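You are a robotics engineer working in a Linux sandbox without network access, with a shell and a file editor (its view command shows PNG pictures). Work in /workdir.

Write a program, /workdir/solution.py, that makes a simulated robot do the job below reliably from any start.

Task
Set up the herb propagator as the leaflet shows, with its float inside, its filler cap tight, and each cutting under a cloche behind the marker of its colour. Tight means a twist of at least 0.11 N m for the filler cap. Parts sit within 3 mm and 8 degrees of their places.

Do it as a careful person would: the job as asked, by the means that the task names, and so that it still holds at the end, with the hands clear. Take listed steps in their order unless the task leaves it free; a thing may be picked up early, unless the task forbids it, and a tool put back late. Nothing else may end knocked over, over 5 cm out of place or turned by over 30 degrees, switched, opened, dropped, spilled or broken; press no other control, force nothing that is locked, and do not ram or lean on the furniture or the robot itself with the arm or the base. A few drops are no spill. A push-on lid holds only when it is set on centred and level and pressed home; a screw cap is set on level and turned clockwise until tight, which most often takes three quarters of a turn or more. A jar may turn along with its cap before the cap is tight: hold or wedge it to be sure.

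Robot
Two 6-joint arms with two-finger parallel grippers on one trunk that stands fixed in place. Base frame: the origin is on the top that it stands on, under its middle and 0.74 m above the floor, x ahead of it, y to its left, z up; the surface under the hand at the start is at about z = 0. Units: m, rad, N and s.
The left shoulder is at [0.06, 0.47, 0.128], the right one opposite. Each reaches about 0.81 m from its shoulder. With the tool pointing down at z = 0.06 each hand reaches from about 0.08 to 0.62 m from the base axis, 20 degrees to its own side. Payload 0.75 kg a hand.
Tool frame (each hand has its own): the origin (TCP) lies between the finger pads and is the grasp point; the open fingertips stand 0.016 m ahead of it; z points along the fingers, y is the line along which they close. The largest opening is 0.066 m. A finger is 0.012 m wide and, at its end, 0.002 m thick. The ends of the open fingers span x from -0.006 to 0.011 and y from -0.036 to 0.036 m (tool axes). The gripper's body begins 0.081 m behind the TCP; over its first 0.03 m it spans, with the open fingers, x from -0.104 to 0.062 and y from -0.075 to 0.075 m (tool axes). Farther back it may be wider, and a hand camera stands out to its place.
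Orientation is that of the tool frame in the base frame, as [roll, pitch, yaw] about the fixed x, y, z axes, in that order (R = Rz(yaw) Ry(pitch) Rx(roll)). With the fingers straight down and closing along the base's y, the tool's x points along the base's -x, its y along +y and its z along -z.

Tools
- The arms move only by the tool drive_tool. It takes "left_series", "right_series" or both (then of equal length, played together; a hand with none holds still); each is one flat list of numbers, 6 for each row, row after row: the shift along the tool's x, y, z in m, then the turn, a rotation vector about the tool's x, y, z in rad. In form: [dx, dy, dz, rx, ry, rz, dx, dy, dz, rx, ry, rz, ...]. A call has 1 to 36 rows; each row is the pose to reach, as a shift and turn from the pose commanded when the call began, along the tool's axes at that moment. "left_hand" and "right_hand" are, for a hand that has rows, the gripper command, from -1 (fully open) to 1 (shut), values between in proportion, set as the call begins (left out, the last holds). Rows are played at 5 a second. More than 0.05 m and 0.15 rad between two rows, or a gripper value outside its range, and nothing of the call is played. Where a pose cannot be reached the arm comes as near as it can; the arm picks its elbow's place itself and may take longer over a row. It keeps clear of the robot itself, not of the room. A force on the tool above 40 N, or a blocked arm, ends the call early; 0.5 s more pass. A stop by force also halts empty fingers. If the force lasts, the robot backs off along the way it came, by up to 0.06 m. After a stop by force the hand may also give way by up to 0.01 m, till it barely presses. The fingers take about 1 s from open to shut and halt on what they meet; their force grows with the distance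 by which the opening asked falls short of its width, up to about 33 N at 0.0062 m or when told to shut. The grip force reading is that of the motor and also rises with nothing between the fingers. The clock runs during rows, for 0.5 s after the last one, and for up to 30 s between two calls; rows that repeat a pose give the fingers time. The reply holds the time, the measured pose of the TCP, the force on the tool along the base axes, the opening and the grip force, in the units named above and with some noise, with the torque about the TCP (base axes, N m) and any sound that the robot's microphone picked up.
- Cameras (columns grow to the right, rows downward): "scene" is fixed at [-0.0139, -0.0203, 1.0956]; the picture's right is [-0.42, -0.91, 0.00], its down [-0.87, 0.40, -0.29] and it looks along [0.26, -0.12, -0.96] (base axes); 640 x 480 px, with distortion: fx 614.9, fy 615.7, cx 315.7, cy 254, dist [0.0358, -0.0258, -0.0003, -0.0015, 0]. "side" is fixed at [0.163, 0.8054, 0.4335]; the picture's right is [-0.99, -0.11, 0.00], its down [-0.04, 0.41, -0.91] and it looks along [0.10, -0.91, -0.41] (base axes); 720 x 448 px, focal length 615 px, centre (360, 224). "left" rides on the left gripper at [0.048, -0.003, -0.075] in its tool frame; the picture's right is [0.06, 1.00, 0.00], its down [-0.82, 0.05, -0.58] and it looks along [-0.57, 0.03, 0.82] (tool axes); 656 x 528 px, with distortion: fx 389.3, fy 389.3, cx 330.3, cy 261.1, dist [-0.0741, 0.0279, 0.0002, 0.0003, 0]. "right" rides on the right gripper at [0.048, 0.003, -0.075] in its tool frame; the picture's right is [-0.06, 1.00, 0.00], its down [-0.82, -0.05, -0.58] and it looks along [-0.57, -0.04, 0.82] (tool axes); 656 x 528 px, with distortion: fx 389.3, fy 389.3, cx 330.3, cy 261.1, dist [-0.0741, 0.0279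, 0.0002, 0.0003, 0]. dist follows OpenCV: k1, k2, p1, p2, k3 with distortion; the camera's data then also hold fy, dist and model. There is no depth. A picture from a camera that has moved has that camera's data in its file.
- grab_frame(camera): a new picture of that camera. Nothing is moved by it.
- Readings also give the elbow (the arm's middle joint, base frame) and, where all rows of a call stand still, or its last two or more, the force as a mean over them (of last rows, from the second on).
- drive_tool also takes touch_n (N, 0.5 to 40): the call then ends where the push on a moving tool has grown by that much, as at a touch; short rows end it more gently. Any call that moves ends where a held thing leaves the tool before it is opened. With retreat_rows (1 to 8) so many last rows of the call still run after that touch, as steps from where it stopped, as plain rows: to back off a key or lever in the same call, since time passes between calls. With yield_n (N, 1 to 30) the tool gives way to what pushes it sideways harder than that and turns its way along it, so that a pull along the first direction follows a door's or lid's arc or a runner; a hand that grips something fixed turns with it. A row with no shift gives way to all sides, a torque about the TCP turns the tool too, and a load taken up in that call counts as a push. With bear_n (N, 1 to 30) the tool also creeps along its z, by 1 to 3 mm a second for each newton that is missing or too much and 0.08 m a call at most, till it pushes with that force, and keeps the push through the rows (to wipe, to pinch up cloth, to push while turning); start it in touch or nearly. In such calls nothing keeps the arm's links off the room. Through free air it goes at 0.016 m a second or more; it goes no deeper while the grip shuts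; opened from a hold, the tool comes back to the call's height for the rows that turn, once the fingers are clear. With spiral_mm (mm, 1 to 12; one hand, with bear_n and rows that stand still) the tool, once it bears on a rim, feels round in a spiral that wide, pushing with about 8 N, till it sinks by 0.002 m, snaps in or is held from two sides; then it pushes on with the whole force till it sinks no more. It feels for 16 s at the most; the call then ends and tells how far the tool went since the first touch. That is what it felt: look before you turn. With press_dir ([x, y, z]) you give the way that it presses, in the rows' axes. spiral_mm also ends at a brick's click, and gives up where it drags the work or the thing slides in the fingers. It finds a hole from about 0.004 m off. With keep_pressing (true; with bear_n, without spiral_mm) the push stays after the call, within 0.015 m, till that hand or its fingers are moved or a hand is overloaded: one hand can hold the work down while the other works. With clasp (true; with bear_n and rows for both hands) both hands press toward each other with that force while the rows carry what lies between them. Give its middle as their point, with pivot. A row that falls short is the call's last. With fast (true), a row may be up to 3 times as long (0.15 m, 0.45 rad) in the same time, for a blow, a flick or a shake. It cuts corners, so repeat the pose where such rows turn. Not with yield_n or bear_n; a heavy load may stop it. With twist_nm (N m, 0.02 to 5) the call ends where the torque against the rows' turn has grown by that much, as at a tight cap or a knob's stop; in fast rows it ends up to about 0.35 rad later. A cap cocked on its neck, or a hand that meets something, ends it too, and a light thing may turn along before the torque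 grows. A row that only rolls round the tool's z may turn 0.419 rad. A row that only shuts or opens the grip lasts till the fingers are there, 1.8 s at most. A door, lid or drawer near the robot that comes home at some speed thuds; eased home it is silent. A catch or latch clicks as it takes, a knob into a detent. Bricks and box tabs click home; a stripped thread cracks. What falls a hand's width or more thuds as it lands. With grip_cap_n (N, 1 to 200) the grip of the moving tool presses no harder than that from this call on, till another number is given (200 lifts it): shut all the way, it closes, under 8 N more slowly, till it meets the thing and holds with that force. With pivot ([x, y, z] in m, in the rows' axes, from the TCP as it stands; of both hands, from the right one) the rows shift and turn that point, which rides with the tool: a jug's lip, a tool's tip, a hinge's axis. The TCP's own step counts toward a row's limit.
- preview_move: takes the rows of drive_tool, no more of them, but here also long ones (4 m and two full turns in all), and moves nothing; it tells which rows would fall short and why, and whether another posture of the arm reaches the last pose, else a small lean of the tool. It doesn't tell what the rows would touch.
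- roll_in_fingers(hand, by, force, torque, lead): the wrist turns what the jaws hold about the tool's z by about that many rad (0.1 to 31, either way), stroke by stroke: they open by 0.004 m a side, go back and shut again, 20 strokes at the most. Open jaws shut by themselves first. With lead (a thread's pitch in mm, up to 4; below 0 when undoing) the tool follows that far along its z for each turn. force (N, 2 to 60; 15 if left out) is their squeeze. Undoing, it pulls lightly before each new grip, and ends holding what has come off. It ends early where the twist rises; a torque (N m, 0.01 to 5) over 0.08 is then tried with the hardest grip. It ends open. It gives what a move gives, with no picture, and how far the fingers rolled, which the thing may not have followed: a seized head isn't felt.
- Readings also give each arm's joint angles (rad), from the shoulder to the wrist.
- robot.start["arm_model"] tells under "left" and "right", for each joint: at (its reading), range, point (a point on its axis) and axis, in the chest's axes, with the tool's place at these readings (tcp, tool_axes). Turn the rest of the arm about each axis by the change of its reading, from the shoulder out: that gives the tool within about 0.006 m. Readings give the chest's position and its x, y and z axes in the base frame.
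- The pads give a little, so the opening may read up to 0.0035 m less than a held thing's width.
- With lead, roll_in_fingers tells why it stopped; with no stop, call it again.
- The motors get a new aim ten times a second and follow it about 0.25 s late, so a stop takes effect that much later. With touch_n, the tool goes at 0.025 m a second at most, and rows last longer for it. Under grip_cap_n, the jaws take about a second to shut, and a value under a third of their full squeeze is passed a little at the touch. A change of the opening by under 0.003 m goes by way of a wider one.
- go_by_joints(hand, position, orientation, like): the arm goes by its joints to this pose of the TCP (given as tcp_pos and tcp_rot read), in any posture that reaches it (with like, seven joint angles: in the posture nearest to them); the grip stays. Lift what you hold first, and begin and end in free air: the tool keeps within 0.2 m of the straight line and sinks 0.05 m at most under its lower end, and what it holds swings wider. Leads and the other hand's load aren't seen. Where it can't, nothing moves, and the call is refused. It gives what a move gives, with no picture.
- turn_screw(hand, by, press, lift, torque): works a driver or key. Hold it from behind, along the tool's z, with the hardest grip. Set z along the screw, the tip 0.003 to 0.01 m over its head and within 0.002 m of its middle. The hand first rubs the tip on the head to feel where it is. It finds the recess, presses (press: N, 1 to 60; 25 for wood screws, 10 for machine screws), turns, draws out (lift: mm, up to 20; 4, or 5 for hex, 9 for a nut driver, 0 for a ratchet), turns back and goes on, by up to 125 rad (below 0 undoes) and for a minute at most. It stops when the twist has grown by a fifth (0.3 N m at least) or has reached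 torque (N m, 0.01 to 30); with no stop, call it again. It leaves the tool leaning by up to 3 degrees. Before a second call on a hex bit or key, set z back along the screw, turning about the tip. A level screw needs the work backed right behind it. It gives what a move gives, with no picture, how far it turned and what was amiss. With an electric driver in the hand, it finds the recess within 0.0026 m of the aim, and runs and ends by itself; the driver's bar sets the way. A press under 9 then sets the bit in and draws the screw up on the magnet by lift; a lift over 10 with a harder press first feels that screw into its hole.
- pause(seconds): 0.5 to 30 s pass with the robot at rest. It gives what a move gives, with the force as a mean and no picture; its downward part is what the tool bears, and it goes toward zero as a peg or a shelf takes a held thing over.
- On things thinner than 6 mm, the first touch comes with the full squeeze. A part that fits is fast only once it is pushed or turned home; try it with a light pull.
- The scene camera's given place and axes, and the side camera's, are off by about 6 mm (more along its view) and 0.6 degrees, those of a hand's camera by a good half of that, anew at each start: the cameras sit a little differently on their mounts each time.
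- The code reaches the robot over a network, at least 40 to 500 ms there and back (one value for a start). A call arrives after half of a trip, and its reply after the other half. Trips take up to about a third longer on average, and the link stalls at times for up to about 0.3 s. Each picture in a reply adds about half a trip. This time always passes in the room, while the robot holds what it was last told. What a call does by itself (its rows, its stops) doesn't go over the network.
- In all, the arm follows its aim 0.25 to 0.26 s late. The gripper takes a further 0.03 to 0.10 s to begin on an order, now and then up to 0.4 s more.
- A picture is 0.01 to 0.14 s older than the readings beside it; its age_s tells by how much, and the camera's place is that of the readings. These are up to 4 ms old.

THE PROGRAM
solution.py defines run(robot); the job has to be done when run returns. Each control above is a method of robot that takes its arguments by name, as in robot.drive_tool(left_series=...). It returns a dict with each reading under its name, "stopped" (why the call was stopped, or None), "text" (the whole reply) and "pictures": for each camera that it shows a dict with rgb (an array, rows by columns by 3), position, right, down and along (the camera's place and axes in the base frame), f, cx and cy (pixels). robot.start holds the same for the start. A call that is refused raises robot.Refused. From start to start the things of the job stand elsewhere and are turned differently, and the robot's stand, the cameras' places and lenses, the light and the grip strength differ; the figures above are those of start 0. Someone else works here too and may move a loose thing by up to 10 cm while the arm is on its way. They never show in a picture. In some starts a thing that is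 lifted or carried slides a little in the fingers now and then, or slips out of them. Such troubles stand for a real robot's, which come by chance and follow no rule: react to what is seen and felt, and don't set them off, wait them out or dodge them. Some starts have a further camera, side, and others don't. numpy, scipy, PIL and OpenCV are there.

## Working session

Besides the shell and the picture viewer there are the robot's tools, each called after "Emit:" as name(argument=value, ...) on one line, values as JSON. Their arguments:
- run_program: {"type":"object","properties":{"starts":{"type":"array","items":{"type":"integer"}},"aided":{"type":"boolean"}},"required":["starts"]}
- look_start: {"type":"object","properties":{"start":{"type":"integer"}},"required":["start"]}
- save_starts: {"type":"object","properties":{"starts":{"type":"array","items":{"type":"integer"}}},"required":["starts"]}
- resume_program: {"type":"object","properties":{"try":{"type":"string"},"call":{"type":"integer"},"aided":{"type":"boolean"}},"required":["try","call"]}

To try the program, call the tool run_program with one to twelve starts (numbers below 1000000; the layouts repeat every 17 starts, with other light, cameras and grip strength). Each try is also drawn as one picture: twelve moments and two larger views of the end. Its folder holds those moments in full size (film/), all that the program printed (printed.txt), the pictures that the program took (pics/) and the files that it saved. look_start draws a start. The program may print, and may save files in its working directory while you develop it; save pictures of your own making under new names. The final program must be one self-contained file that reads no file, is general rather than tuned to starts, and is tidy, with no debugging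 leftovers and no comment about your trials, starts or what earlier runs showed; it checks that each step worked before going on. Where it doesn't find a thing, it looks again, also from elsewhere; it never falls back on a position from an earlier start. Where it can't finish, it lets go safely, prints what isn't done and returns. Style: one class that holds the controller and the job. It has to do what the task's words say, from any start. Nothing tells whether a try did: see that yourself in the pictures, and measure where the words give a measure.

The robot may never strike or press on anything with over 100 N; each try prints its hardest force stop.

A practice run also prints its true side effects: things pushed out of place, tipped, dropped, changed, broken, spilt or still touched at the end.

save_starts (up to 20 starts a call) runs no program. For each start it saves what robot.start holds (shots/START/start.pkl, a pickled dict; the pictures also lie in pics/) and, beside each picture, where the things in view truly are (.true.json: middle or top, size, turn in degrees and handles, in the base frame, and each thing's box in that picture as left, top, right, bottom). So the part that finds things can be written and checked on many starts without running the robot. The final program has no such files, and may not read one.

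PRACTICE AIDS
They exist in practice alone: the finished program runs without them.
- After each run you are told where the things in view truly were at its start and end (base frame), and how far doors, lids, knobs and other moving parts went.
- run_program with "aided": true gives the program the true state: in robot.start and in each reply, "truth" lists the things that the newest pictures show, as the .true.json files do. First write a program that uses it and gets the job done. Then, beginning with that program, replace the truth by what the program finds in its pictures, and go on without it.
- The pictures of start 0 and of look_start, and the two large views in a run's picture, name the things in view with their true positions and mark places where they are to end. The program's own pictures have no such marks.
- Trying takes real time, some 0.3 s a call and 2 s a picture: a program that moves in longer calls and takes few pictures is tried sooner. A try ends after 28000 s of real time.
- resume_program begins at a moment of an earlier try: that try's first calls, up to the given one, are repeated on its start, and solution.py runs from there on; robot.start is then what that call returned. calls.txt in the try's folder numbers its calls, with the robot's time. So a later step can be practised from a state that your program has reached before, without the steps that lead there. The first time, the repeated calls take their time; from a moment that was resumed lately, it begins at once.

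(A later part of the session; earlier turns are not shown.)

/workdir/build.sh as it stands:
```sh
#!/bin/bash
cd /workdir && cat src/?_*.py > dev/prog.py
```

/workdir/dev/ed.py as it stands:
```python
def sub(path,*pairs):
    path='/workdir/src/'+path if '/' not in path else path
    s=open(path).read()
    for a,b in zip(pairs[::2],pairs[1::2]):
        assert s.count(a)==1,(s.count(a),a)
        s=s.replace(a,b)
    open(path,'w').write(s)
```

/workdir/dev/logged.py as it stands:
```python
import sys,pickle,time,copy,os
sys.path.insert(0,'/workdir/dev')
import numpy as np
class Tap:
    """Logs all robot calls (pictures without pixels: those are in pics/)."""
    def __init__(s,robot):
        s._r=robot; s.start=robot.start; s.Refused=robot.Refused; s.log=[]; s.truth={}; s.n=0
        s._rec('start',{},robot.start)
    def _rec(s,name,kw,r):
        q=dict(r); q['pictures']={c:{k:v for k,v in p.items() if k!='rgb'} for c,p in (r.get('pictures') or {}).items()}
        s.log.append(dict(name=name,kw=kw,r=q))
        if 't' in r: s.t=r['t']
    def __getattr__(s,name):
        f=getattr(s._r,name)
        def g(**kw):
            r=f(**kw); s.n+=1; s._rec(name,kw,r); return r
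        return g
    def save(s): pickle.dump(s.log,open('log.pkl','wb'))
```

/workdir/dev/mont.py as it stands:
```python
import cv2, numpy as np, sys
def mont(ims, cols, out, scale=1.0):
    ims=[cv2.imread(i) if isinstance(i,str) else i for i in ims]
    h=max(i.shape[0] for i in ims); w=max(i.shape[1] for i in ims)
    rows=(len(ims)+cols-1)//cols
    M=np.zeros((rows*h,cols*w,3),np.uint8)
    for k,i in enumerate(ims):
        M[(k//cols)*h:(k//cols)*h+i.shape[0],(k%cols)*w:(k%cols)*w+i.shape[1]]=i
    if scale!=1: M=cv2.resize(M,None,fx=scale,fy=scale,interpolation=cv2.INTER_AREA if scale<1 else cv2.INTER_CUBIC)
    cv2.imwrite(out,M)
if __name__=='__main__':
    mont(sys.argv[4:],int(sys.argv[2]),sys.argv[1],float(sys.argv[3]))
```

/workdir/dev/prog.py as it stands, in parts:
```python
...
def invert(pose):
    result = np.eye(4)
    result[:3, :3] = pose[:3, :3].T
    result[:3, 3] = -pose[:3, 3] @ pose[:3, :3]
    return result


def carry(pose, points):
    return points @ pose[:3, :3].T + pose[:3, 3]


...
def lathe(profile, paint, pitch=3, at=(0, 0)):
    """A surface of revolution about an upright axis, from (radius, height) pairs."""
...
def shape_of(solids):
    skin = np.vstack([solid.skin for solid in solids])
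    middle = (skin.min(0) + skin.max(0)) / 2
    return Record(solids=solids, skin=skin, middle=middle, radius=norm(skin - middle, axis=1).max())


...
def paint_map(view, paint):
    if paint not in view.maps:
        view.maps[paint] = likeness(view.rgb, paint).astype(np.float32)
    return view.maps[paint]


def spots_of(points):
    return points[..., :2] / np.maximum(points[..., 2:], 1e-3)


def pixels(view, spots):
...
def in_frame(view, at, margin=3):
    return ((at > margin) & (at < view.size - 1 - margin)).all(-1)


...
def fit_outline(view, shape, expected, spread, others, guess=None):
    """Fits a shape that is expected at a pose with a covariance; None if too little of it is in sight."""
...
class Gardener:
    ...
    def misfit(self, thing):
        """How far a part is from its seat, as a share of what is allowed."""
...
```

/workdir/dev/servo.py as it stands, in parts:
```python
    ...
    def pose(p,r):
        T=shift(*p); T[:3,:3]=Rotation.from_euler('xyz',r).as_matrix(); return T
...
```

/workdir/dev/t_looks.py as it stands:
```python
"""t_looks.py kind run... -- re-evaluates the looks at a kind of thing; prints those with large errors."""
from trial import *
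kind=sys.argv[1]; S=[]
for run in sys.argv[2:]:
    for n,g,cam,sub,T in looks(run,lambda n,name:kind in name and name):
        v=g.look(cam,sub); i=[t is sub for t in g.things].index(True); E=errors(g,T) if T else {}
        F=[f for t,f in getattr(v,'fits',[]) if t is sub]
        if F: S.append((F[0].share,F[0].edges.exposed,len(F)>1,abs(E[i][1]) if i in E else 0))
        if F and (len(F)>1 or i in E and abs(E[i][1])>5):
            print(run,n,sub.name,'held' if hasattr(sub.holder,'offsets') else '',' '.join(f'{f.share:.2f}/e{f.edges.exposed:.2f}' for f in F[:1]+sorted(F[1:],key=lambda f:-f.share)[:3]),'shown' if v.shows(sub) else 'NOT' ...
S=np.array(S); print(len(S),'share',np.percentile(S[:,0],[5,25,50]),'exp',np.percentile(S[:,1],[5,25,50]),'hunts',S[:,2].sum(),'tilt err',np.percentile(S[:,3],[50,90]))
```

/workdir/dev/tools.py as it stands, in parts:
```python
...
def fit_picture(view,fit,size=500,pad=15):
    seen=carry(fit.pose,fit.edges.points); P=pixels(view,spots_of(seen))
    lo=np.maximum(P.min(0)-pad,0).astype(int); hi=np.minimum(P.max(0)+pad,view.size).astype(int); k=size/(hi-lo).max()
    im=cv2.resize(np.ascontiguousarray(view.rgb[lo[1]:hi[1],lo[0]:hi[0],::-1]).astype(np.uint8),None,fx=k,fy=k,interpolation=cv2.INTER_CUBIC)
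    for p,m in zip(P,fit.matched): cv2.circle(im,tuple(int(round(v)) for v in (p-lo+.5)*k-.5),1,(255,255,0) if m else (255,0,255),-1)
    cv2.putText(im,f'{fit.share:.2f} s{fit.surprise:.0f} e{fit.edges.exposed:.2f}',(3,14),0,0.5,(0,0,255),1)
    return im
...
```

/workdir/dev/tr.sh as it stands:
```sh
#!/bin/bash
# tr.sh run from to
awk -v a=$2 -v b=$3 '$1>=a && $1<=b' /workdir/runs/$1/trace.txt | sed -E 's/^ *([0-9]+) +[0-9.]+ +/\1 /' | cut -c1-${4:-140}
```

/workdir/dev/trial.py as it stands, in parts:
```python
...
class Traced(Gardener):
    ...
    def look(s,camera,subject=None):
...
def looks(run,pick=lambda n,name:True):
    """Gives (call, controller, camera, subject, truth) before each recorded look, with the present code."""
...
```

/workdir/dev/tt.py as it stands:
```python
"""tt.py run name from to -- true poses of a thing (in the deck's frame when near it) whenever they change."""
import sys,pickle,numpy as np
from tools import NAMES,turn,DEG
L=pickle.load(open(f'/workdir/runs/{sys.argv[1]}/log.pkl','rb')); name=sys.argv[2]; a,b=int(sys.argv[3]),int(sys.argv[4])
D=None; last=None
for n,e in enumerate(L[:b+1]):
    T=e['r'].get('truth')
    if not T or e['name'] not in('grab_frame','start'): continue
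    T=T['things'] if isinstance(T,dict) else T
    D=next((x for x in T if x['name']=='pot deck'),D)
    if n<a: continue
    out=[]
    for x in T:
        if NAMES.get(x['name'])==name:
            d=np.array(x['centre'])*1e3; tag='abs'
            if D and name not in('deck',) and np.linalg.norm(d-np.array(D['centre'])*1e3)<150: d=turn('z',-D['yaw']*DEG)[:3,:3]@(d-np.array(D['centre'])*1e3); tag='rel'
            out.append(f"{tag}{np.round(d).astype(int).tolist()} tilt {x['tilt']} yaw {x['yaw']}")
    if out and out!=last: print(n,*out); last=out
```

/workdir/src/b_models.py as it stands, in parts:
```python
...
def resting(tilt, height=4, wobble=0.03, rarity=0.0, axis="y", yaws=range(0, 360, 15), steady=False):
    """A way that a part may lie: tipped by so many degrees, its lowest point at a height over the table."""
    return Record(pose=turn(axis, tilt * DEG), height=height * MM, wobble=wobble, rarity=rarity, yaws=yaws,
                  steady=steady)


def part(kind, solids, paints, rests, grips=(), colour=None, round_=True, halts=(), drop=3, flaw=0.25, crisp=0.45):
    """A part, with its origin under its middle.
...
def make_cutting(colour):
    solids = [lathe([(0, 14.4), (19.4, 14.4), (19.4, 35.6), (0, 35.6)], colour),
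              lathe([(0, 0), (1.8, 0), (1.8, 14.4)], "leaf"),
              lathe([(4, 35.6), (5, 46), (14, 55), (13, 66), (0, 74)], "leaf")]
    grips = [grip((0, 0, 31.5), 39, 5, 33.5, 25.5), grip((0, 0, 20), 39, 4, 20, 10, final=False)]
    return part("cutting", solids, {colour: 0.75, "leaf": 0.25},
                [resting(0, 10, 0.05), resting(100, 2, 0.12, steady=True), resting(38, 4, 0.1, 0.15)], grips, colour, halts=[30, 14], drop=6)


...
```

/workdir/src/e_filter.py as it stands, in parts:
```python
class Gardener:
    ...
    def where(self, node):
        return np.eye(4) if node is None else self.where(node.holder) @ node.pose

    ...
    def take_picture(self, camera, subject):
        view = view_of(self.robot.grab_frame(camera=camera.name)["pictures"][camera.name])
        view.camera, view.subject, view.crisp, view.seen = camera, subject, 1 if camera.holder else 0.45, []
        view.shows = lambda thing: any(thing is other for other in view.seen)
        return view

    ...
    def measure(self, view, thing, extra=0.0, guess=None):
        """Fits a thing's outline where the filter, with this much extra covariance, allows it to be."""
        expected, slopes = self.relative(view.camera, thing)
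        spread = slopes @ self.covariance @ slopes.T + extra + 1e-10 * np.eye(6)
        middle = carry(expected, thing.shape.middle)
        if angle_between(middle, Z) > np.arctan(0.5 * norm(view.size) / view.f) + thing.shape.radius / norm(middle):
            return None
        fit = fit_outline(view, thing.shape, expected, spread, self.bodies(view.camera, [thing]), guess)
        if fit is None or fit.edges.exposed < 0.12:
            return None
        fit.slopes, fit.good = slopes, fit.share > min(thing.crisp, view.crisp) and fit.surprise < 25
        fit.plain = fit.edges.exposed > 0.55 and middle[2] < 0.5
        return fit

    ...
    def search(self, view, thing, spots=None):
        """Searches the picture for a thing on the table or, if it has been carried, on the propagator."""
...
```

View /workdir/tmp/m.png

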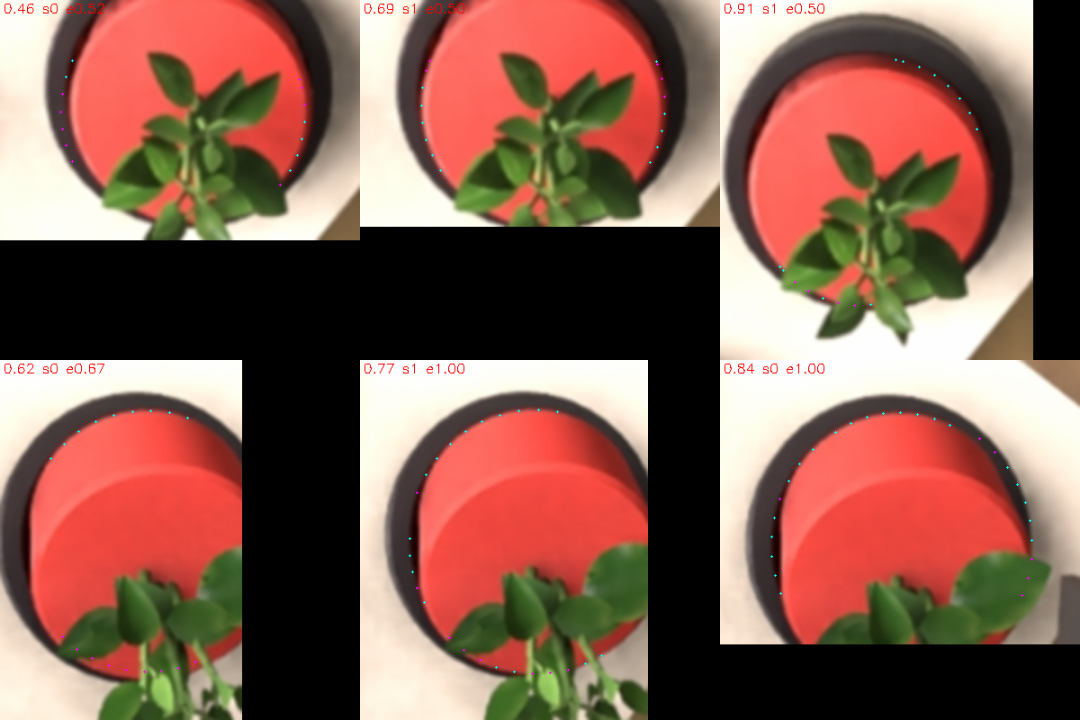

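```bash
cd /workdir/dev && python - <<'EOF'
from ed import sub
sub('b_models.py','''    solids = [lathe([(0, 14.4), (19.4, 14.4), (19.4, 35.6), (0, 35.6)], colour),
              lathe([(0, 0), (1.8, 0), (1.8, 14.4)], "leaf"),
              lathe([(4, 35.6), (5, 46), (14, 55), (13, 66), (0, 74)], "leaf")]
''','''    """Its second shape, `potted`, is what shows of it over its pot's rim."""
    collar, top = (lathe([(0, z), (19.4, z), (19.4, 35.6), (0, 35.6)], colour) for z in (14.4, 24.8))
    stem = lathe([(0, 0), (1.8, 0), (1.8, 14.4)], "leaf")
    leaves = lathe([(4, 35.6), (5, 46), (14, 55), (13, 66), (0, 74)], "leaf")
''','''    return part("cutting", solids, {colour: 0.75, "leaf": 0.25},
                [resting(0, 10, 0.05), resting(100, 2, 0.12, steady=True), resting(38, 4, 0.1, 0.15)], grips, colour, halts=[30, 14], drop=6)
''','''    rests = [resting(0, 10, 0.05), resting(100, 2, 0.12, steady=True), resting(38, 4, 0.1, 0.15)]
    cutting = part("cutting", [collar, stem, leaves], {colour: 0.75, "leaf": 0.25}, rests, grips, colour,
                   halts=[30, 14], drop=6)
    cutting.potted = shape_of([top, leaves])
    return cutting
''')
sub('e_filter.py','''        fit = fit_outline(view, thing.shape, expected, spread, self.bodies''','''        shape = thing.potted if thing.kind == "cutting" and thing.holder and self.misfit(thing) < 1 else thing.shape
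        fit = fit_outline(view, shape, expected, spread, self.bodies''')
EOF
../build.sh; python t_looks.py cutting 021_start{0,3,7,8,12,13,15} 020_start2 | cut -c1-150 | grep -v held; python t_looks.py cutting 021_start5 | head -3; python - <<'EOF'
from trial import *
ims=[]
for n,g,cam,sub,T in looks('021_start5',lambda n,_:n<160):
    t=[x for x in g.things if x.name=='yellow cutting'][0]
    p=carry(invert(g.where(cam)),np.array([.263,-.26,.026]))
    v=g.take_picture(cam,None); px=pixels(v,spots_of(p))
    if in_frame(v,px,30) and p[2]>0:
        f=g.search(v,t); print(n,cam.name,t.found,t.confirmed,px.round(),round(p[2],2),f and (round(f.score,2),f.pose[:3,3]))
        r=int(45e-3*v.f/p[2]); x,y=px.astype(int); c=lambda im:cv2.resize(np.ascontiguousarray(im[max(y-r,0):y+r,max(x-r,0):x+r]),(200,200))
        if len(ims)<20: ims+=[c(v.rgb[:,:,::-1].astype(np.uint8)),c(np.dstack([0*v.rgb[:,:,0],paint_map(v,'leaf')*255,paint_map(v,'yellow')*255]).astype(np.uint8))]
mont(ims,6,'/workdir/tmp/m.png',.9)
EOF
```

```text
021_start0 384 red cutting  0.41/e0.67 0.92/e1.00 0.90/e0.57 0.82/e0.55 shown [1.1 -1.5 -1.4] 3
021_start0 425 blue cutting  0.57/e1.00 0.90/e0.51 0.83/e0.88 0.79/e0.83 shown [1.8 -1.4 -1.9] 4
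021_start0 427 blue cutting  0.62/e1.00 0.89/e0.42 0.84/e0.65 0.83/e0.51 shown [1.2 -1.4 -1.2] 0
021_start8 455 red cutting  0.47/e1.00 0.72/e0.55 0.65/e0.48 0.65/e0.56 shown [-11.8 -6.9 -1.7] -29
021_start12 408 blue cutting  0.41/e1.00 0.79/e0.50 0.77/e0.52 0.76/e0.57 shown [-0.2 0.4 0.2] 0
021_start13 488 blue cutting  0.77/e0.48 shown [2.3 1.0 -1.9] 12
021_start13 490 blue cutting  0.80/e0.47 shown [2.3 1.0 -2.1] 11
021_start13 492 blue cutting  0.44/e0.86 0.91/e0.52 0.87/e0.73 0.79/e0.62 shown [3.6 0.9 -2.3] 11
020_start2 472 yellow cutting  0.27/e0.48 0.94/e0.56 0.85/e0.91 0.84/e0.84 shown [0.5 -1.4 -0.9] 4
020_start2 474 yellow cutting  0.40/e0.69 0.71/e0.83 0.65/e0.66 0.62/e0.54 shown [0.0 -1.3 1.6] 1
020_start2 479 yellow cutting  0.75/e0.79 shown [2.6 1.1 1.2] 7
020_start2 481 yellow cutting  0.86/e0.61 shown [2.6 1.3 1.3] 7
246 share [0.63  0.783 0.863] exp [0.81 1.   1.  ] hunts 13.0 tilt err [0.681 3.746]
021_start5 149 yellow cutting  0.35/e0.67 0.56/e0.77 0.53/e0.74 0.38/e0.77 shown [-303.2 44.7 8.3] -62
021_start5 541 red cutting  0.65/e1.00 0.91/e0.50 0.84/e0.79 0.83/e0.54 shown [-3.0 -2.5 -1.4] 3
021_start5 543 red cutting  0.77/e0.51 shown [-4.7 -4.3 -1.0] 20
5 scene False False [422. 290.] 1.48 (np.float64(0.75), array([ 0.263, -0.309,  0.027]))
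11 left True False [283. 478.] 0.66 None
18 right True False [341. 170.] 0.24 None
22 right False False [272. 114.] 0.32 None
24 right False False [334. 284.] 0.41 None
26 right False False [318. 105.] 0.21 None
28 right False False [589. 158.] 0.33 None
36 right True False [338. 143.] 0.22 None
45 left False False [128. 452.] 0.6 None
57 scene False False [426. 284.] 1.48 (np.float64(0.79), array([ 0.265, -0.293,  0.027]))
59 right True False [305. 132.] 0.22 None
70 left False False [408. 347.] 0.47 None
93 left False False [195. 459.] 0.33 None
97 left False False [189. 476.] 0.32 None
110 left False False [200. 446.] 0.34 None
112 left False False [ 54. 330.] 0.32 None
130 left False False [601. 378.] 0.28 None
132 left False False [612. 396.] 0.27 None
142 left False False [589. 364.] 0.3 None
```

View /workdir/tmp/m.png

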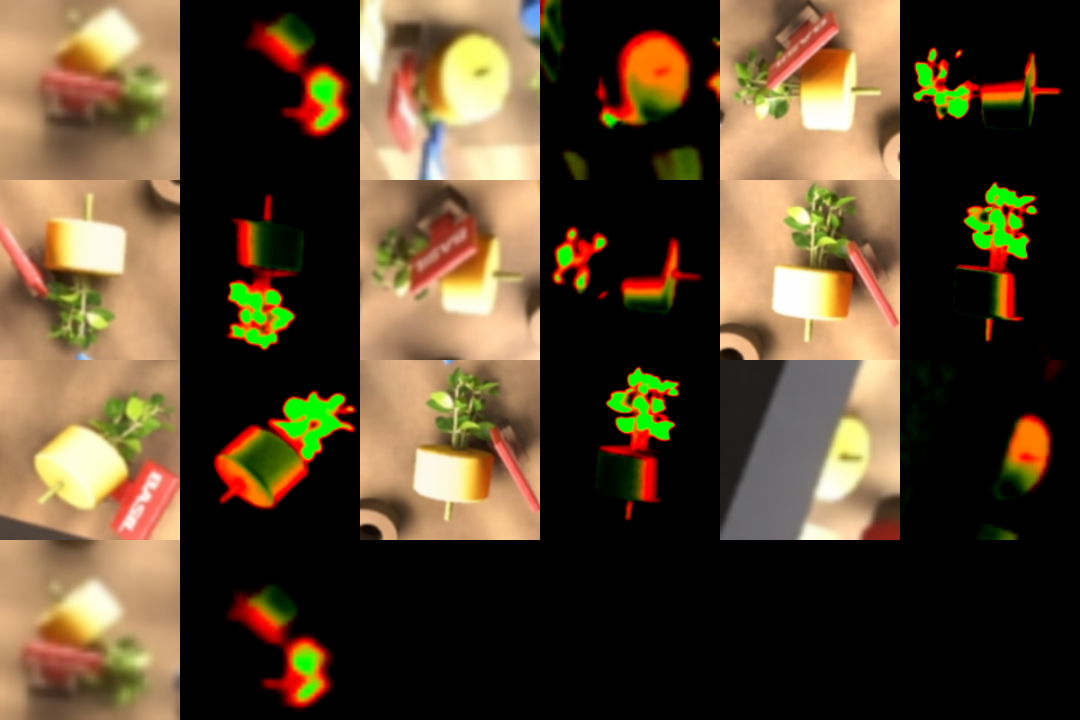

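Emit:
save_starts(starts=[34,35,36,37,38,39,40,41,42,43,44,45,46,47,48,49,50,51,52,53])

```text
shots/34: start.pkl, pics/000_scene.true.json, pics/000_right.true.json, pics/000_left.true.json, pics/000_side.true.json
shots/35: start.pkl, pics/000_scene.true.json, pics/000_right.true.json, pics/000_left.true.json, pics/000_side.true.json
shots/36: start.pkl, pics/000_scene.true.json, pics/000_right.true.json, pics/000_left.true.json, pics/000_side.true.json
shots/37: start.pkl, pics/000_scene.true.json, pics/000_right.true.json, pics/000_left.true.json, pics/000_side.true.json
shots/38: start.pkl, pics/000_scene.true.json, pics/000_right.true.json, pics/000_left.true.json, pics/000_side.true.json
shots/39: start.pkl, pics/000_scene.true.json, pics/000_right.true.json, pics/000_left.true.json, pics/000_side.true.json
shots/40: start.pkl, pics/000_scene.true.json, pics/000_right.true.json, pics/000_left.true.json, pics/000_side.true.json
shots/41: start.pkl, pics/000_scene.true.json, pics/000_right.true.json, pics/000_left.true.json, pics/000_side.true.json
shots/42: start.pkl, pics/000_scene.true.json, pics/000_right.true.json, pics/000_left.true.json, pics/000_side.true.json
shots/43: start.pkl, pics/000_scene.true.json, pics/000_right.true.json, pics/000_left.true.json, pics/000_side.true.json
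shots/44: start.pkl, pics/000_scene.true.json, pics/000_right.true.json, pics/000_left.true.json, pics/000_side.true.json
shots/45: start.pkl, pics/000_scene.true.json, pics/000_right.true.json, pics/000_left.true.json, pics/000_side.true.json
shots/46: start.pkl, pics/000_scene.true.json, pics/000_right.true.json, pics/000_left.true.json, pics/000_side.true.json
shots/47: start.pkl, pics/000_scene.true.json, pics/000_right.true.json, pics/000_left.true.json, pics/000_side.true.json
shots/48: start.pkl, pics/000_scene.true.json, pics/000_right.true.json, pics/000_left.true.json, pics/000_side.true.json
shots/49: start.pkl, pics/000_scene.true.json, pics/000_right.true.json, pics/000_left.true.json, pics/000_side.true.json
shots/50: start.pkl, pics/000_scene.true.json, pics/000_right.true.json, pics/000_left.true.json, pics/000_side.true.json
shots/51: start.pkl, pics/000_scene.true.json, pics/000_right.true.json, pics/000_left.true.json, pics/000_side.true.json
shots/52: start.pkl, pics/000_scene.true.json, pics/000_right.true.json, pics/000_left.true.json, pics/000_side.true.json
shots/53: start.pkl, pics/000_scene.true.json, pics/000_right.true.json, pics/000_left.true.json, pics/000_side.true.json
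```

Emit:
save_starts(starts=[54,55,56,57,58,59,60,61,62,63,64,65,66,67,68,69,70,71,72,73])

```text
shots/54: start.pkl, pics/000_scene.true.json, pics/000_right.true.json, pics/000_left.true.json, pics/000_side.true.json
shots/55: start.pkl, pics/000_scene.true.json, pics/000_right.true.json, pics/000_left.true.json, pics/000_side.true.json
shots/56: start.pkl, pics/000_scene.true.json, pics/000_right.true.json, pics/000_left.true.json, pics/000_side.true.json
shots/57: start.pkl, pics/000_scene.true.json, pics/000_right.true.json, pics/000_left.true.json, pics/000_side.true.json
shots/58: start.pkl, pics/000_scene.true.json, pics/000_right.true.json, pics/000_left.true.json, pics/000_side.true.json
shots/59: start.pkl, pics/000_scene.true.json, pics/000_right.true.json, pics/000_left.true.json, pics/000_side.true.json
shots/60: start.pkl, pics/000_scene.true.json, pics/000_right.true.json, pics/000_left.true.json, pics/000_side.true.json
shots/61: start.pkl, pics/000_scene.true.json, pics/000_right.true.json, pics/000_left.true.json, pics/000_side.true.json
shots/62: start.pkl, pics/000_scene.true.json, pics/000_right.true.json, pics/000_left.true.json, pics/000_side.true.json
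shots/63: start.pkl, pics/000_scene.true.json, pics/000_right.true.json, pics/000_left.true.json, pics/000_side.true.json
shots/64: start.pkl, pics/000_scene.true.json, pics/000_right.true.json, pics/000_left.true.json, pics/000_side.true.json
shots/65: start.pkl, pics/000_scene.true.json, pics/000_right.true.json, pics/000_left.true.json, pics/000_side.true.json
shots/66: start.pkl, pics/000_scene.true.json, pics/000_right.true.json, pics/000_left.true.json, pics/000_side.true.json
shots/67: start.pkl, pics/000_scene.true.json, pics/000_right.true.json, pics/000_left.true.json, pics/000_side.true.json
shots/68: start.pkl, pics/000_scene.true.json, pics/000_right.true.json, pics/000_left.true.json, pics/000_side.true.json
shots/69: start.pkl, pics/000_scene.true.json, pics/000_right.true.json, pics/000_left.true.json, pics/000_side.true.json
shots/70: start.pkl, pics/000_scene.true.json, pics/000_right.true.json, pics/000_left.true.json, pics/000_side.true.json
shots/71: start.pkl, pics/000_scene.true.json, pics/000_right.true.json, pics/000_left.true.json, pics/000_side.true.json
shots/72: start.pkl, pics/000_scene.true.json, pics/000_right.true.json, pics/000_left.true.json, pics/000_side.true.json
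shots/73: start.pkl, pics/000_scene.true.json, pics/000_right.true.json, pics/000_left.true.json, pics/000_side.true.json
```

Emit:
save_starts(starts=[74,75,76,77,78,79,80,81,82,83,84,85,86,87,88,89,90,91,92,93])

```text
shots/74: start.pkl, pics/000_scene.true.json, pics/000_right.true.json, pics/000_left.true.json, pics/000_side.true.json
shots/75: start.pkl, pics/000_scene.true.json, pics/000_right.true.json, pics/000_left.true.json, pics/000_side.true.json
shots/76: start.pkl, pics/000_scene.true.json, pics/000_right.true.json, pics/000_left.true.json, pics/000_side.true.json
shots/77: start.pkl, pics/000_scene.true.json, pics/000_right.true.json, pics/000_left.true.json, pics/000_side.true.json
shots/78: start.pkl, pics/000_scene.true.json, pics/000_right.true.json, pics/000_left.true.json, pics/000_side.true.json
shots/79: start.pkl, pics/000_scene.true.json, pics/000_right.true.json, pics/000_left.true.json, pics/000_side.true.json
shots/80: start.pkl, pics/000_scene.true.json, pics/000_right.true.json, pics/000_left.true.json, pics/000_side.true.json
shots/81: start.pkl, pics/000_scene.true.json, pics/000_right.true.json, pics/000_left.true.json, pics/000_side.true.json
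shots/82: start.pkl, pics/000_scene.true.json, pics/000_right.true.json, pics/000_left.true.json, pics/000_side.true.json
shots/83: start.pkl, pics/000_scene.true.json, pics/000_right.true.json, pics/000_left.true.json, pics/000_side.true.json
shots/84: start.pkl, pics/000_scene.true.json, pics/000_right.true.json, pics/000_left.true.json, pics/000_side.true.json
shots/85: start.pkl, pics/000_scene.true.json, pics/000_right.true.json, pics/000_left.true.json, pics/000_side.true.json
shots/86: start.pkl, pics/000_scene.true.json, pics/000_right.true.json, pics/000_left.true.json, pics/000_side.true.json
shots/87: start.pkl, pics/000_scene.true.json, pics/000_right.true.json, pics/000_left.true.json, pics/000_side.true.json
shots/88: start.pkl, pics/000_scene.true.json, pics/000_right.true.json, pics/000_left.true.json, pics/000_side.true.json
shots/89: start.pkl, pics/000_scene.true.json, pics/000_right.true.json, pics/000_left.true.json, pics/000_side.true.json
shots/90: start.pkl, pics/000_scene.true.json, pics/000_right.true.json, pics/000_left.true.json, pics/000_side.true.json
shots/91: start.pkl, pics/000_scene.true.json, pics/000_right.true.json, pics/000_left.true.json, pics/000_side.true.json
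shots/92: start.pkl, pics/000_scene.true.json, pics/000_right.true.json, pics/000_left.true.json, pics/000_side.true.json
shots/93: start.pkl, pics/000_scene.true.json, pics/000_right.true.json, pics/000_left.true.json, pics/000_side.true.json
```

```bash
cd /workdir/dev && python - <<'EOF'
from tools import *
S=[]
for n in range(94):
    I=[cv2.imread(f'/workdir/shots/{n}/pics/000_{c}.png')[:,:,::-1].astype(float) for c in('scene','right','left')]
    m=[np.median(i[100:300,100:550].reshape(-1,3),0) for i in I]
    S.append((n,m[0][0],m[1][0],m[2][0],m[1][1]/m[1][0],m[1][2]/m[1][0]))
S=np.array(S); o=S[np.argsort(S[:,1]+S[:,2])]
print(' '.join(f'{int(r[0])}:{r[1]:.0f}/{r[2]:.0f}' for r in o))
print(np.percentile(S[:,4:],[0,5,50,95,100],axis=0).T)
ims=[cv2.imread(f'/workdir/shots/{int(n)}/pics/000_{c}.png')[:400] for n in list(o[:3,0])+list(o[-7:,0]) for c in('right','left')]
mont(ims,4,'/workdir/tmp/m.png',.5)
EOF
```

```text
67:88/112 9:101/124 84:110/115 2:133/99 77:138/96 23:110/130 4:115/135 34:129/126 89:125/137 52:145/117 28:119/144 92:131/133 0:128/137 37:133/134 66:132/136 61:146/123 68:132/140 46:136/137 54:122/152 75:140/137 29:130/148 17:131/148 86:124/158 15:127/156 41:116/167 27:149/134 14:126/158 58:145/140 76:136/151 78:140/147 36:146/141 1:117/171 70:145/143 18:134/154 87:150/140 45:136/156 51:109/183 21:132/163 39:137/159 91:149/148 6:132/167 40:124/176 26:136/165 79:176/127 62:138/166 90:145/160 33:133/173 88:123/183 35:137/170 10:162/146 16:158/151 42:150/159 22:120/189 12:152/159 72:135/176 57:127/184 73:140/172 74:110/203 60:140/173 71:149/167 30:139/177 50:157/165 43:118/206 24:158/167 11:168/158 13:152/175 25:172/155 82:172/156 31:132/199 3:169/163 63:170/163 93:157/177 85:147/192 55:173/173 53:169/177 38:168/181 20:136/213 81:180/174 48:165/190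 69:166/189 49:154/206 8:149/213 83:160/202 47:155/211 7:164/203 44:172/197 19:163/207 65:168/204 5:169/204 80:189/193 56:177/216 32:170/227 64:167/250 59:191/228
[[0.706 0.763 0.822 0.87  0.956]
 [0.502 0.547 0.634 0.711 0.833]]
```

View /workdir/tmp/m.png

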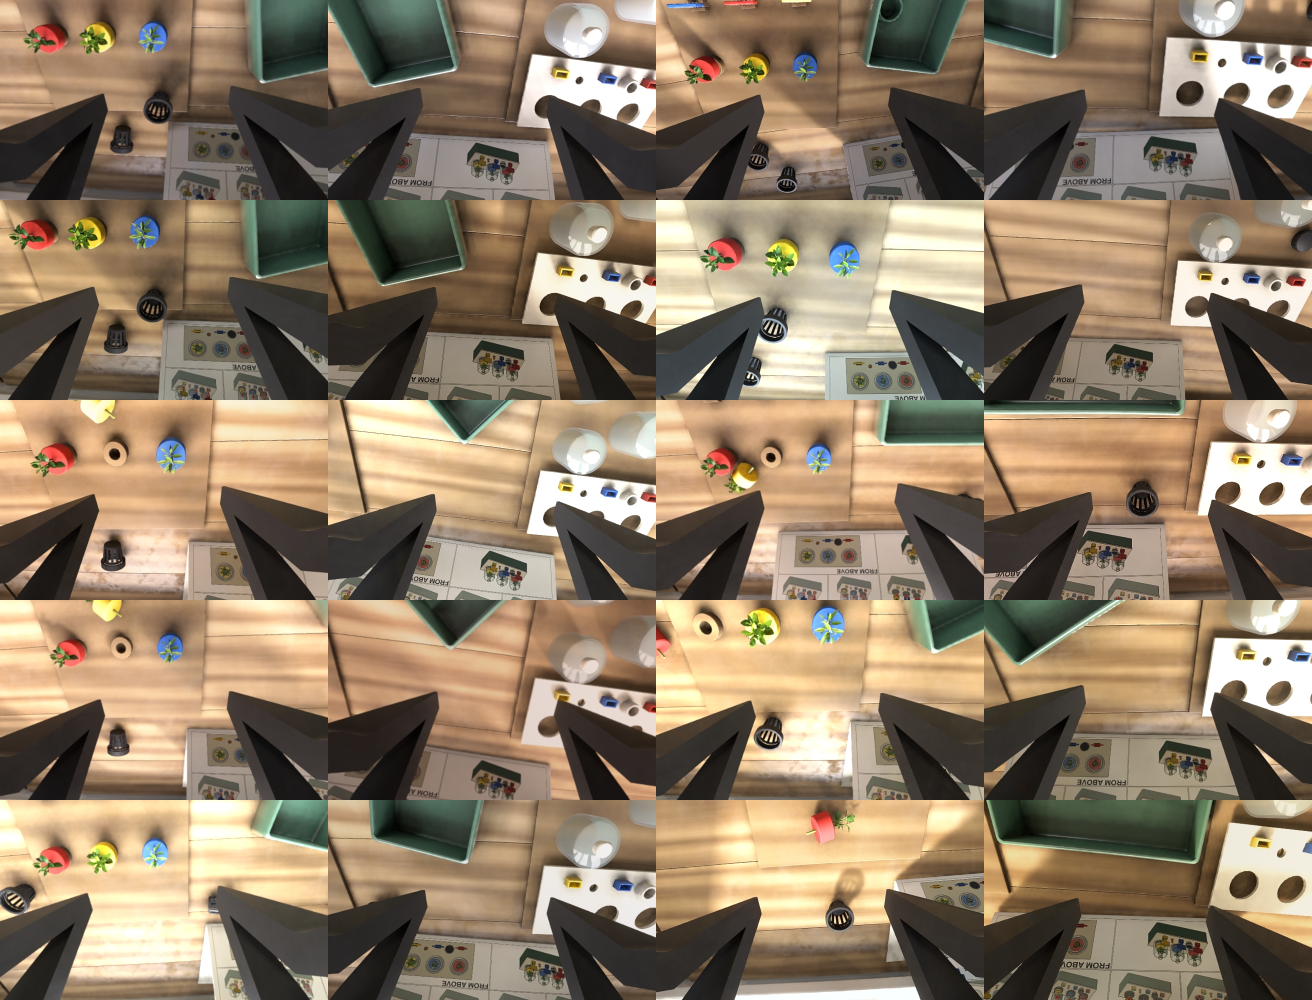

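```bash
cd /workdir/dev && ./tr.sh 021_start5 630 690 130 | grep -v "step r\|SNAP"; python tt.py 021_start5 "red cutting" 600 760 | awk 'NR%2==1'; python - <<'EOF'
import pickle
L=pickle.load(open(f'/workdir/runs/021_start5/log.pkl','rb'))
for n in range(640,670):
    if 'out of reach' in L[n]['r']['text']: print(n,[l for l in L[n]['r']['text'].split('\n') if 'reach' in l])
EOF
```

```text
630 advance left 10.1
630 TROUBLE Setback: the red cutting doesn't go into its place.
634 travel r [291 -554 250] w37.2
635 travel l [182 40 182] w65.9
636 look#160 left  deck:0.95/s1/e0.41 chg[0.0 0.0 0.0] tilt38.0 ERR[-69.0 307.6 8.0]-64
637 travel l [186 64 180] w65.9
638 look#161 left  deck:0.96/s3/e0.53 chg[0.0 0.0 0.0] tilt38.0 ERR[-69.0 307.6 8.0]-64
639 travel l [291 56 151] w65.9
640 look#162 left  deck:0.99/s2/e0.53 chg[0.0 -0.0 0.0] tilt38.0 ERR[-69.0 307.6 8.0]-64
641 travel l [212 57 181] w65.9
642 look#163 left  deck:0.94/s1/e0.55 chg[0.0 -0.0 0.0] tilt38.0 ERR[-69.0 307.6 8.0]-64
642 SURVEY missing, doubt [] ['yellow cutting']
642 PLAN red cutting right HELD 0.3 seat [289 -554 243]
642 TROUBLE Setback: the right arm finds no clear way.
645 travel l [123 107 148] w65.9
646 look#164 left  deck:0.98/s1/e0.48 chg[-0.0 0.0 -0.0] tilt38.0 ERR[-69.0 307.6 8.0]-64
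647 travel l [206 37 183] w65.9
648 look#165 left  deck:0.95/s1/e0.46 chg[0.0 0.0 0.0] tilt38.0 ERR[-69.0 307.6 8.0]-64
649 travel l [195 67 180] w65.9
650 look#166 left  deck:0.98/s1/e0.51 chg[-0.0 0.0 -0.0] tilt38.0 ERR[-69.0 307.6 8.0]-64
651 travel l [181 44 181] w65.9
652 look#167 left  deck:0.93/s0/e0.48 chg[0.0 -0.0 0.0] tilt38.0 ERR[-69.0 307.6 8.0]-64
652 SURVEY missing, doubt [] ['yellow cutting']
652 PLAN red cutting right HELD 0.3 seat [289 -554 244]
653 TROUBLE Setback: the right arm's move was cut short (out of reach).
654 travel r [289 -550 247] w37.2
655 travel l [292 57 150] w65.9
656 look#168 left  deck:0.88/s2/e0.53 chg[0.0 -0.0 0.0] tilt38.0 ERR[-69.0 307.6 8.0]-64
657 travel l [153 7 169] w65.9
658 look#169 left  deck:0.97/s1/e0.48 chg[0.0 -0.0 0.0] tilt38.0 ERR[-69.0 307.6 8.0]-64
659 travel l [207 36 180] w65.9
660 look#170 left  deck:0.97/s0/e0.47 chg[0.0 0.0 0.0] tilt38.0 ERR[-69.0 307.6 8.0]-64
661 travel l [199 67 180] w65.9
662 look#171 left  deck:0.92/s1/e0.44 chg[-0.0 0.0 -0.0] tilt38.0 ERR[-69.0 307.6 8.0]-64
662 SURVEY missing, doubt [] ['yellow cutting']
662 PLAN red cutting right HELD 1.0 seat [287 -550 241]
664 TROUBLE Setback: the right arm's move was cut short (out of reach).
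667 travel r [289 -554 250] w36.9
668 travel l [182 44 182] w65.9
669 look#172 left  deck:0.94/s1/e0.48 chg[-0.0 0.0 -0.0] tilt38.0 ERR[-69.0 307.6 8.0]-64
670 travel l [291 57 151] w65.9
671 look#173 left  deck:0.99/s1/e0.54 chg[0.0 0.0 0.0] tilt38.0 ERR[-68.9 307.6 8.0]-64
672 travel l [153 8 169] w65.9
673 look#174 left  deck:0.98/s0/e0.48 chg[0.0 -0.0 0.0] tilt38.0 ERR[-68.9 307.6 8.0]-64
674 travel l [207 36 181] w65.9
675 look#175 left  deck:0.96/s1/e0.47 chg[0.0 0.0 0.0] tilt38.0 ERR[-68.9 307.6 8.0]-64
675 SURVEY missing, doubt [] ['yellow cutting']
675 PLAN red cutting right HELD 1.5 seat [288 -554 244]
675 TROUBLE Setback: the right arm finds no clear way.
678 travel l [199 67 181] w65.9
679 look#176 left  deck:0.94/s0/e0.43 chg[-0.0 0.0 -0.0] tilt38.0 ERR[-68.9 307.6 8.0]-64
680 travel l [181 44 182] w65.9
681 look#177 left  deck:0.94/s2/e0.48 chg[-0.0 0.0 -0.0] tilt38.0 ERR[-68.9 307.6 8.0]-64
682 travel l [291 57 151] w65.9
683 look#178 left  deck:0.85/s2/e0.53 chg[0.0 0.0 0.0] tilt38.0 ERR[-68.9 307.6 8.0]-64
684 travel l [153 8 169] w65.9
685 look#179 left  deck:0.97/s0/e0.48 chg[0.0 0.0 0.0] tilt38.0 ERR[-68.9 307.6 8.0]-64
685 SURVEY missing, doubt [] ['yellow cutting']
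685 PLAN red cutting right HELD 1.8 seat [288 -554 244]
686 TROUBLE Setback: the right arm's move was cut short (out of reach).
687 travel r [280 -542 244] w34.7
688 travel l [207 36 180] w65.9
689 look#180 left  deck:0.97/s0/e0.46 chg[0.0 -0.0 0.0] tilt38.0 ERR[-68.9 307.6 8.0]-64
690 travel l [199 67 181] w65.9
601 rel[-70, 22, 23] tilt 29 yaw 26.0
621 rel[-66, 24, 56] tilt 57 yaw 8.0
627 rel[-65, 24, 26] tilt 57 yaw 8.0
638 abs[309, -552, 240] tilt 36 yaw -60.0
650 abs[308, -552, 240] tilt 36 yaw -60.0
658 abs[306, -548, 238] tilt 35 yaw -59.0
662 abs[306, -548, 238] tilt 35 yaw -59.0
671 abs[308, -552, 240] tilt 35 yaw -59.0
675 abs[308, -552, 240] tilt 35 yaw -59.0
691 abs[300, -538, 233] tilt 31 yaw -48.0
698 rel[-92, 35, 66] tilt 40 yaw -103.0
719 abs[312, -550, 239] tilt 31 yaw -50.0
743 abs[314, -550, 239] tilt 31 yaw -50.0
758 abs[2, -172, 19] tilt 94 yaw 17.0
653 ['right hand out of reach, approached as far as the arm can: row 21 (row 21: the arm would meet the other arm; short by 0.012 m and 0.017 rad)']
663 ['right hand out of reach, approached as far as the arm can: row 28 (row 28: the arm would meet the other arm; short by 0.034 m and 0.07 rad)']
```

```bash
cd /workdir/dev && ./tr.sh 021_start13 680 686 150;  ./tr.sh 021_start13 726 772 130 | grep -v "SNAP" | awk 'NR<3||NR>12'; python tt.py 021_start13 "yellow marker" 680 860
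```

```text
680 look#143 right  deck:0.93/s1/e0.28 blue marker:0.98/s1/e0.73 chg[0.2 0.3 -0.3] tilt1.9 ERR[2.4 0.4 -0.8]2
680 VERIFY blue marker True [0.1 -39.9 -0.4] rot [1.8 -0.6 0.8]
680 == SNAP put the red marker in cpu 102
682 PLAN yellow marker right (1, -20, 0) 2.7 seat [248 -164 34]
683 travel r [270 -165 117] w47.2
685 look#144 right  yellow marker:0.36/s0/e0.71X yellow marker:0.14/s1/e0.95X yellow marker:0.41/s5/e0.92X yellow marker:0.40/s6/e0.88X yellow marker:
685 TROUBLE Setback: the yellow marker isn't where it was.
685 == SNAP put the red marker in cpu 107
726 look#155 right  deck:1.00/s1/e0.16 red marker:1.00/s1/e0.73 chg[-0.0 0.7 -0.6] tilt1.2 ERR[2.6 0.1 -0.7]1
726 VERIFY red marker True [-75.3 -40.3 -0.4] rot [1.1 0.2 -0.0]
739 step r z79.4 miss [0.6 -0.6 0.3] 0.3 F [0.1 0.5 -1.4] w47.4 g0
740 step r z76.7 miss [1.0 1.1 1.5] 0.5 F [0.5 1.2 0.5] w47.4 g0
741 step r z70.3 miss [0.7 -1.5 -1.7] 0.4 F [-0.7 -0.2 0.7] w47.4 g0
742 step r z65.8 miss [-0.5 -0.0 -0.4] 0.2 F [-1.1 -1.6 1.1] w47.4 g0
743 step r z61.8 miss [-0.1 0.9 -0.1] 0.3 F [-0.7 0.9 1.7] w47.4 g0
744 step r z58.4 miss [-0.1 -0.7 0.7] 0.3 F [-0.5 0.7 1.8] w47.4 g0
745 step r z55.7 miss [-0.5 -1.3 -1.6] 0.2 F [-0.4 -2.7 0.2] w47.4 g0
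745 advance left -1.2
746 fingers 0.0 -> 37.6 g16
747 step r z86.6 miss [-0.1 -0.7 0.4] 0.1 F [0.7 0.0 -1.6] w37.6 g16
748 look#160 right  yellow marker:0.86/s2/e1.00 chg[0.0 0.2 0.5] tilt4.3 ERR[4.5 -0.1 -1.7]2
749 travel r [155 130 152] w37.6
751 look#161 right  deck:0.94/s1/e0.19 yellow marker:0.79/s5/e1.00 chg[0.1 0.0 0.6] tilt0.6 ERR[3.0 1.8 -1.2]-4
752 step r z134.7 miss [0.4 -1.0 -2.9] 0.3 F [0.9 7.2 0.2] w37.3 g16
753 step r z135.7 miss [0.2 -1.4 -1.9] 0.3 F [-1.3 -4.8 -1.2] w37.3 g16
754 step r z139.3 miss [0.3 -0.6 1.7] 0.4 F [0.0 -5.6 -1.4] w37.3 g16
755 step r z135.8 miss [0.2 0.1 -1.8] 0.2 F [1.6 5.9 -0.4] w37.3 g16
756 look#162 right  deck:0.88/s1/e0.16 yellow marker:0.87/s2/e0.88 chg[0.1 0.1 0.5] tilt0.3 ERR[3.5 2.4 -0.8]-4
757 step r z132.2 miss [0.8 0.2 0.8] 0.3 F [1.0 6.5 0.8] w37.3 g16
758 step r z131.6 miss [0.8 2.1 3.9] 1.0 F [0.0 4.6 9.9] w37.4 g16
758 advance left 16.9
759 look#163 right  deck:0.85/s1/e0.14 yellow marker:0.89/s2/e0.85 chg[-0.0 0.0 0.4] tilt0.8 ERR[3.3 2.9 -0.6]-6
759 TROUBLE Setback: the yellow marker doesn't go into its place.
762 step r z163.6 miss [-0.0 -1.4 -2.0] 0.3 F [-0.3 -5.7 -0.8] w37.4 g15
762 PLAN yellow marker right HELD 5.0 seat [158 136 141]
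763 travel r [156 131 147] w37.4
765 look#164 right  deck:0.87/s1/e0.21 yellow marker:0.83/s0/e1.00 chg[-0.0 -0.5 0.3] tilt1.6 ERR[2.9 2.8 -0.6]-5
766 step r z135.1 miss [-0.0 0.0 -1.3] 0.2 F [0.7 7.6 0.6] w37.4 g16
767 look#165 right  deck:0.85/s1/e0.12 yellow marker:0.86/s0/e0.82 chg[-0.0 -0.1 0.0] tilt0.4 ERR[3.4 2.4 0.2]-5
768 step r z131.8 miss [-0.1 0.0 1.2] 0.1 F [0.7 7.1 0.1] w37.4 g16
769 step r z130.7 miss [0.5 2.4 3.4] 1.3 F [0.7 3.8 11.0] w37.5 g16
769 advance left 16.9
770 look#166 right  yellow marker:0.87/s1/e0.78 chg[0.0 -0.1 0.3] tilt0.3 ERR[4.0 3.4 -0.8]-8
770 TROUBLE Setback: the yellow marker doesn't go into its place.
680 abs[245, -165, 34] tilt 0 yaw -90.0
748 abs[244, -166, 65] tilt 2 yaw -89.0
751 rel[75, -37, 58] tilt 5 yaw -12.0
756 rel[75, -38, 42] tilt 4 yaw -13.0
759 rel[74, -40, 38] tilt 7 yaw -13.0
765 rel[74, -37, 54] tilt 7 yaw -13.0
767 rel[75, -38, 41] tilt 5 yaw -13.0
770 rel[75, -40, 38] tilt 8 yaw -13.0
776 rel[75, -37, 54] tilt 8 yaw -13.0
782 rel[74, -38, 43] tilt 6 yaw -13.0
786 rel[74, -39, 38] tilt 7 yaw -13.0
792 rel[75, -38, 53] tilt 8 yaw -14.0
794 rel[75, -38, 42] tilt 7 yaw -13.0
798 rel[75, -39, 38] tilt 8 yaw -13.0
804 rel[75, -37, 58] tilt 9 yaw -14.0
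810 rel[73, -36, 40] tilt 11 yaw -13.0
821 rel[76, -35, 21] tilt 15 yaw -14.0
824 rel[31, -85, -70] tilt 90 yaw 4.0
848 rel[33, -86, -44] tilt 90 yaw 4.0
851 rel[75, -33, 58] tilt 39 yaw 166.0
857 rel[76, -38, 40] tilt 1 yaw 167.0
```

```bash
cd /workdir/dev && python - <<'EOF'
from trial import *
ims=[]
for n,g,cam,sub,T in looks('021_start13',lambda n,_:n in(685,748,751,756,759,821)):
    v=g.look(cam,sub); F=[f for t,f in v.fits if t is sub]
    ims+=[fit_picture(v,F[0],400,40)]
    S=g.covariance[sub.slot,sub.slot]; print(n,np.sqrt(np.diag(S))*[1e3,1e3,1e3,57,57,57])
mont(ims,3,'/workdir/tmp/m.png',.9)
EOF
grep PLAN ../runs/021_start13/trace.txt | grep marker | cut -c1-90; grep -h PLAN ../runs/02[01]_start*/trace.txt | grep marker | grep -v HELD | awk '{print $7,$8}' | sort | uniq -c
```

```text
685 [1.993 1.894 1.394 1.031 1.336 0.995]
748 [0.559 0.79  0.647 0.863 0.677 0.836]
751 [0.485 0.74  0.596 0.768 0.546 0.732]
756 [0.438 0.694 0.543 0.693 0.471 0.659]
759 [0.577 0.968 0.576 1.286 0.753 1.177]
 643  899.9  PLAN blue marker right (1, -20, 0) 2.7 seat [248 -314 33]
 682  950.2  PLAN yellow marker right (1, -20, 0) 2.7 seat [248 -164 34]
 695  978.9  PLAN red marker right (1, -20, 0) 2.8 seat [247 -239 34]
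 732 1034.5  PLAN yellow marker right (1, -20, 1) 4.3 seat [248 -163 30]
 762 1074.3  PLAN yellow marker right HELD 5.0 seat [158 136 141]
 773 1083.4  PLAN yellow marker right HELD 6.9 seat [158 136 139]
 789 1097.2  PLAN yellow marker right HELD 8.4 seat [158 136 140]
 801 1107.2  PLAN yellow marker right HELD 10.0 seat [157 134 140]
 831 1149.0  PLAN yellow marker left (2, -50, 0) 5.8 seat [212 168 2]
      1 (0, -10,
      9 (1, -10,
      6 (1, -20,
      2 (1, -30,
      4 (1, 0,
      2 (1, 10,
      1 (1, 20,
      1 (1, 30,
      1 (1, 40,
      1 (1, 50,
      1 (2, -50,Traceback (most recent call last):
  File "<stdin>", line 4, in <module>
AttributeError: 'types.SimpleNamespace' object has no attribute 'fits'
```

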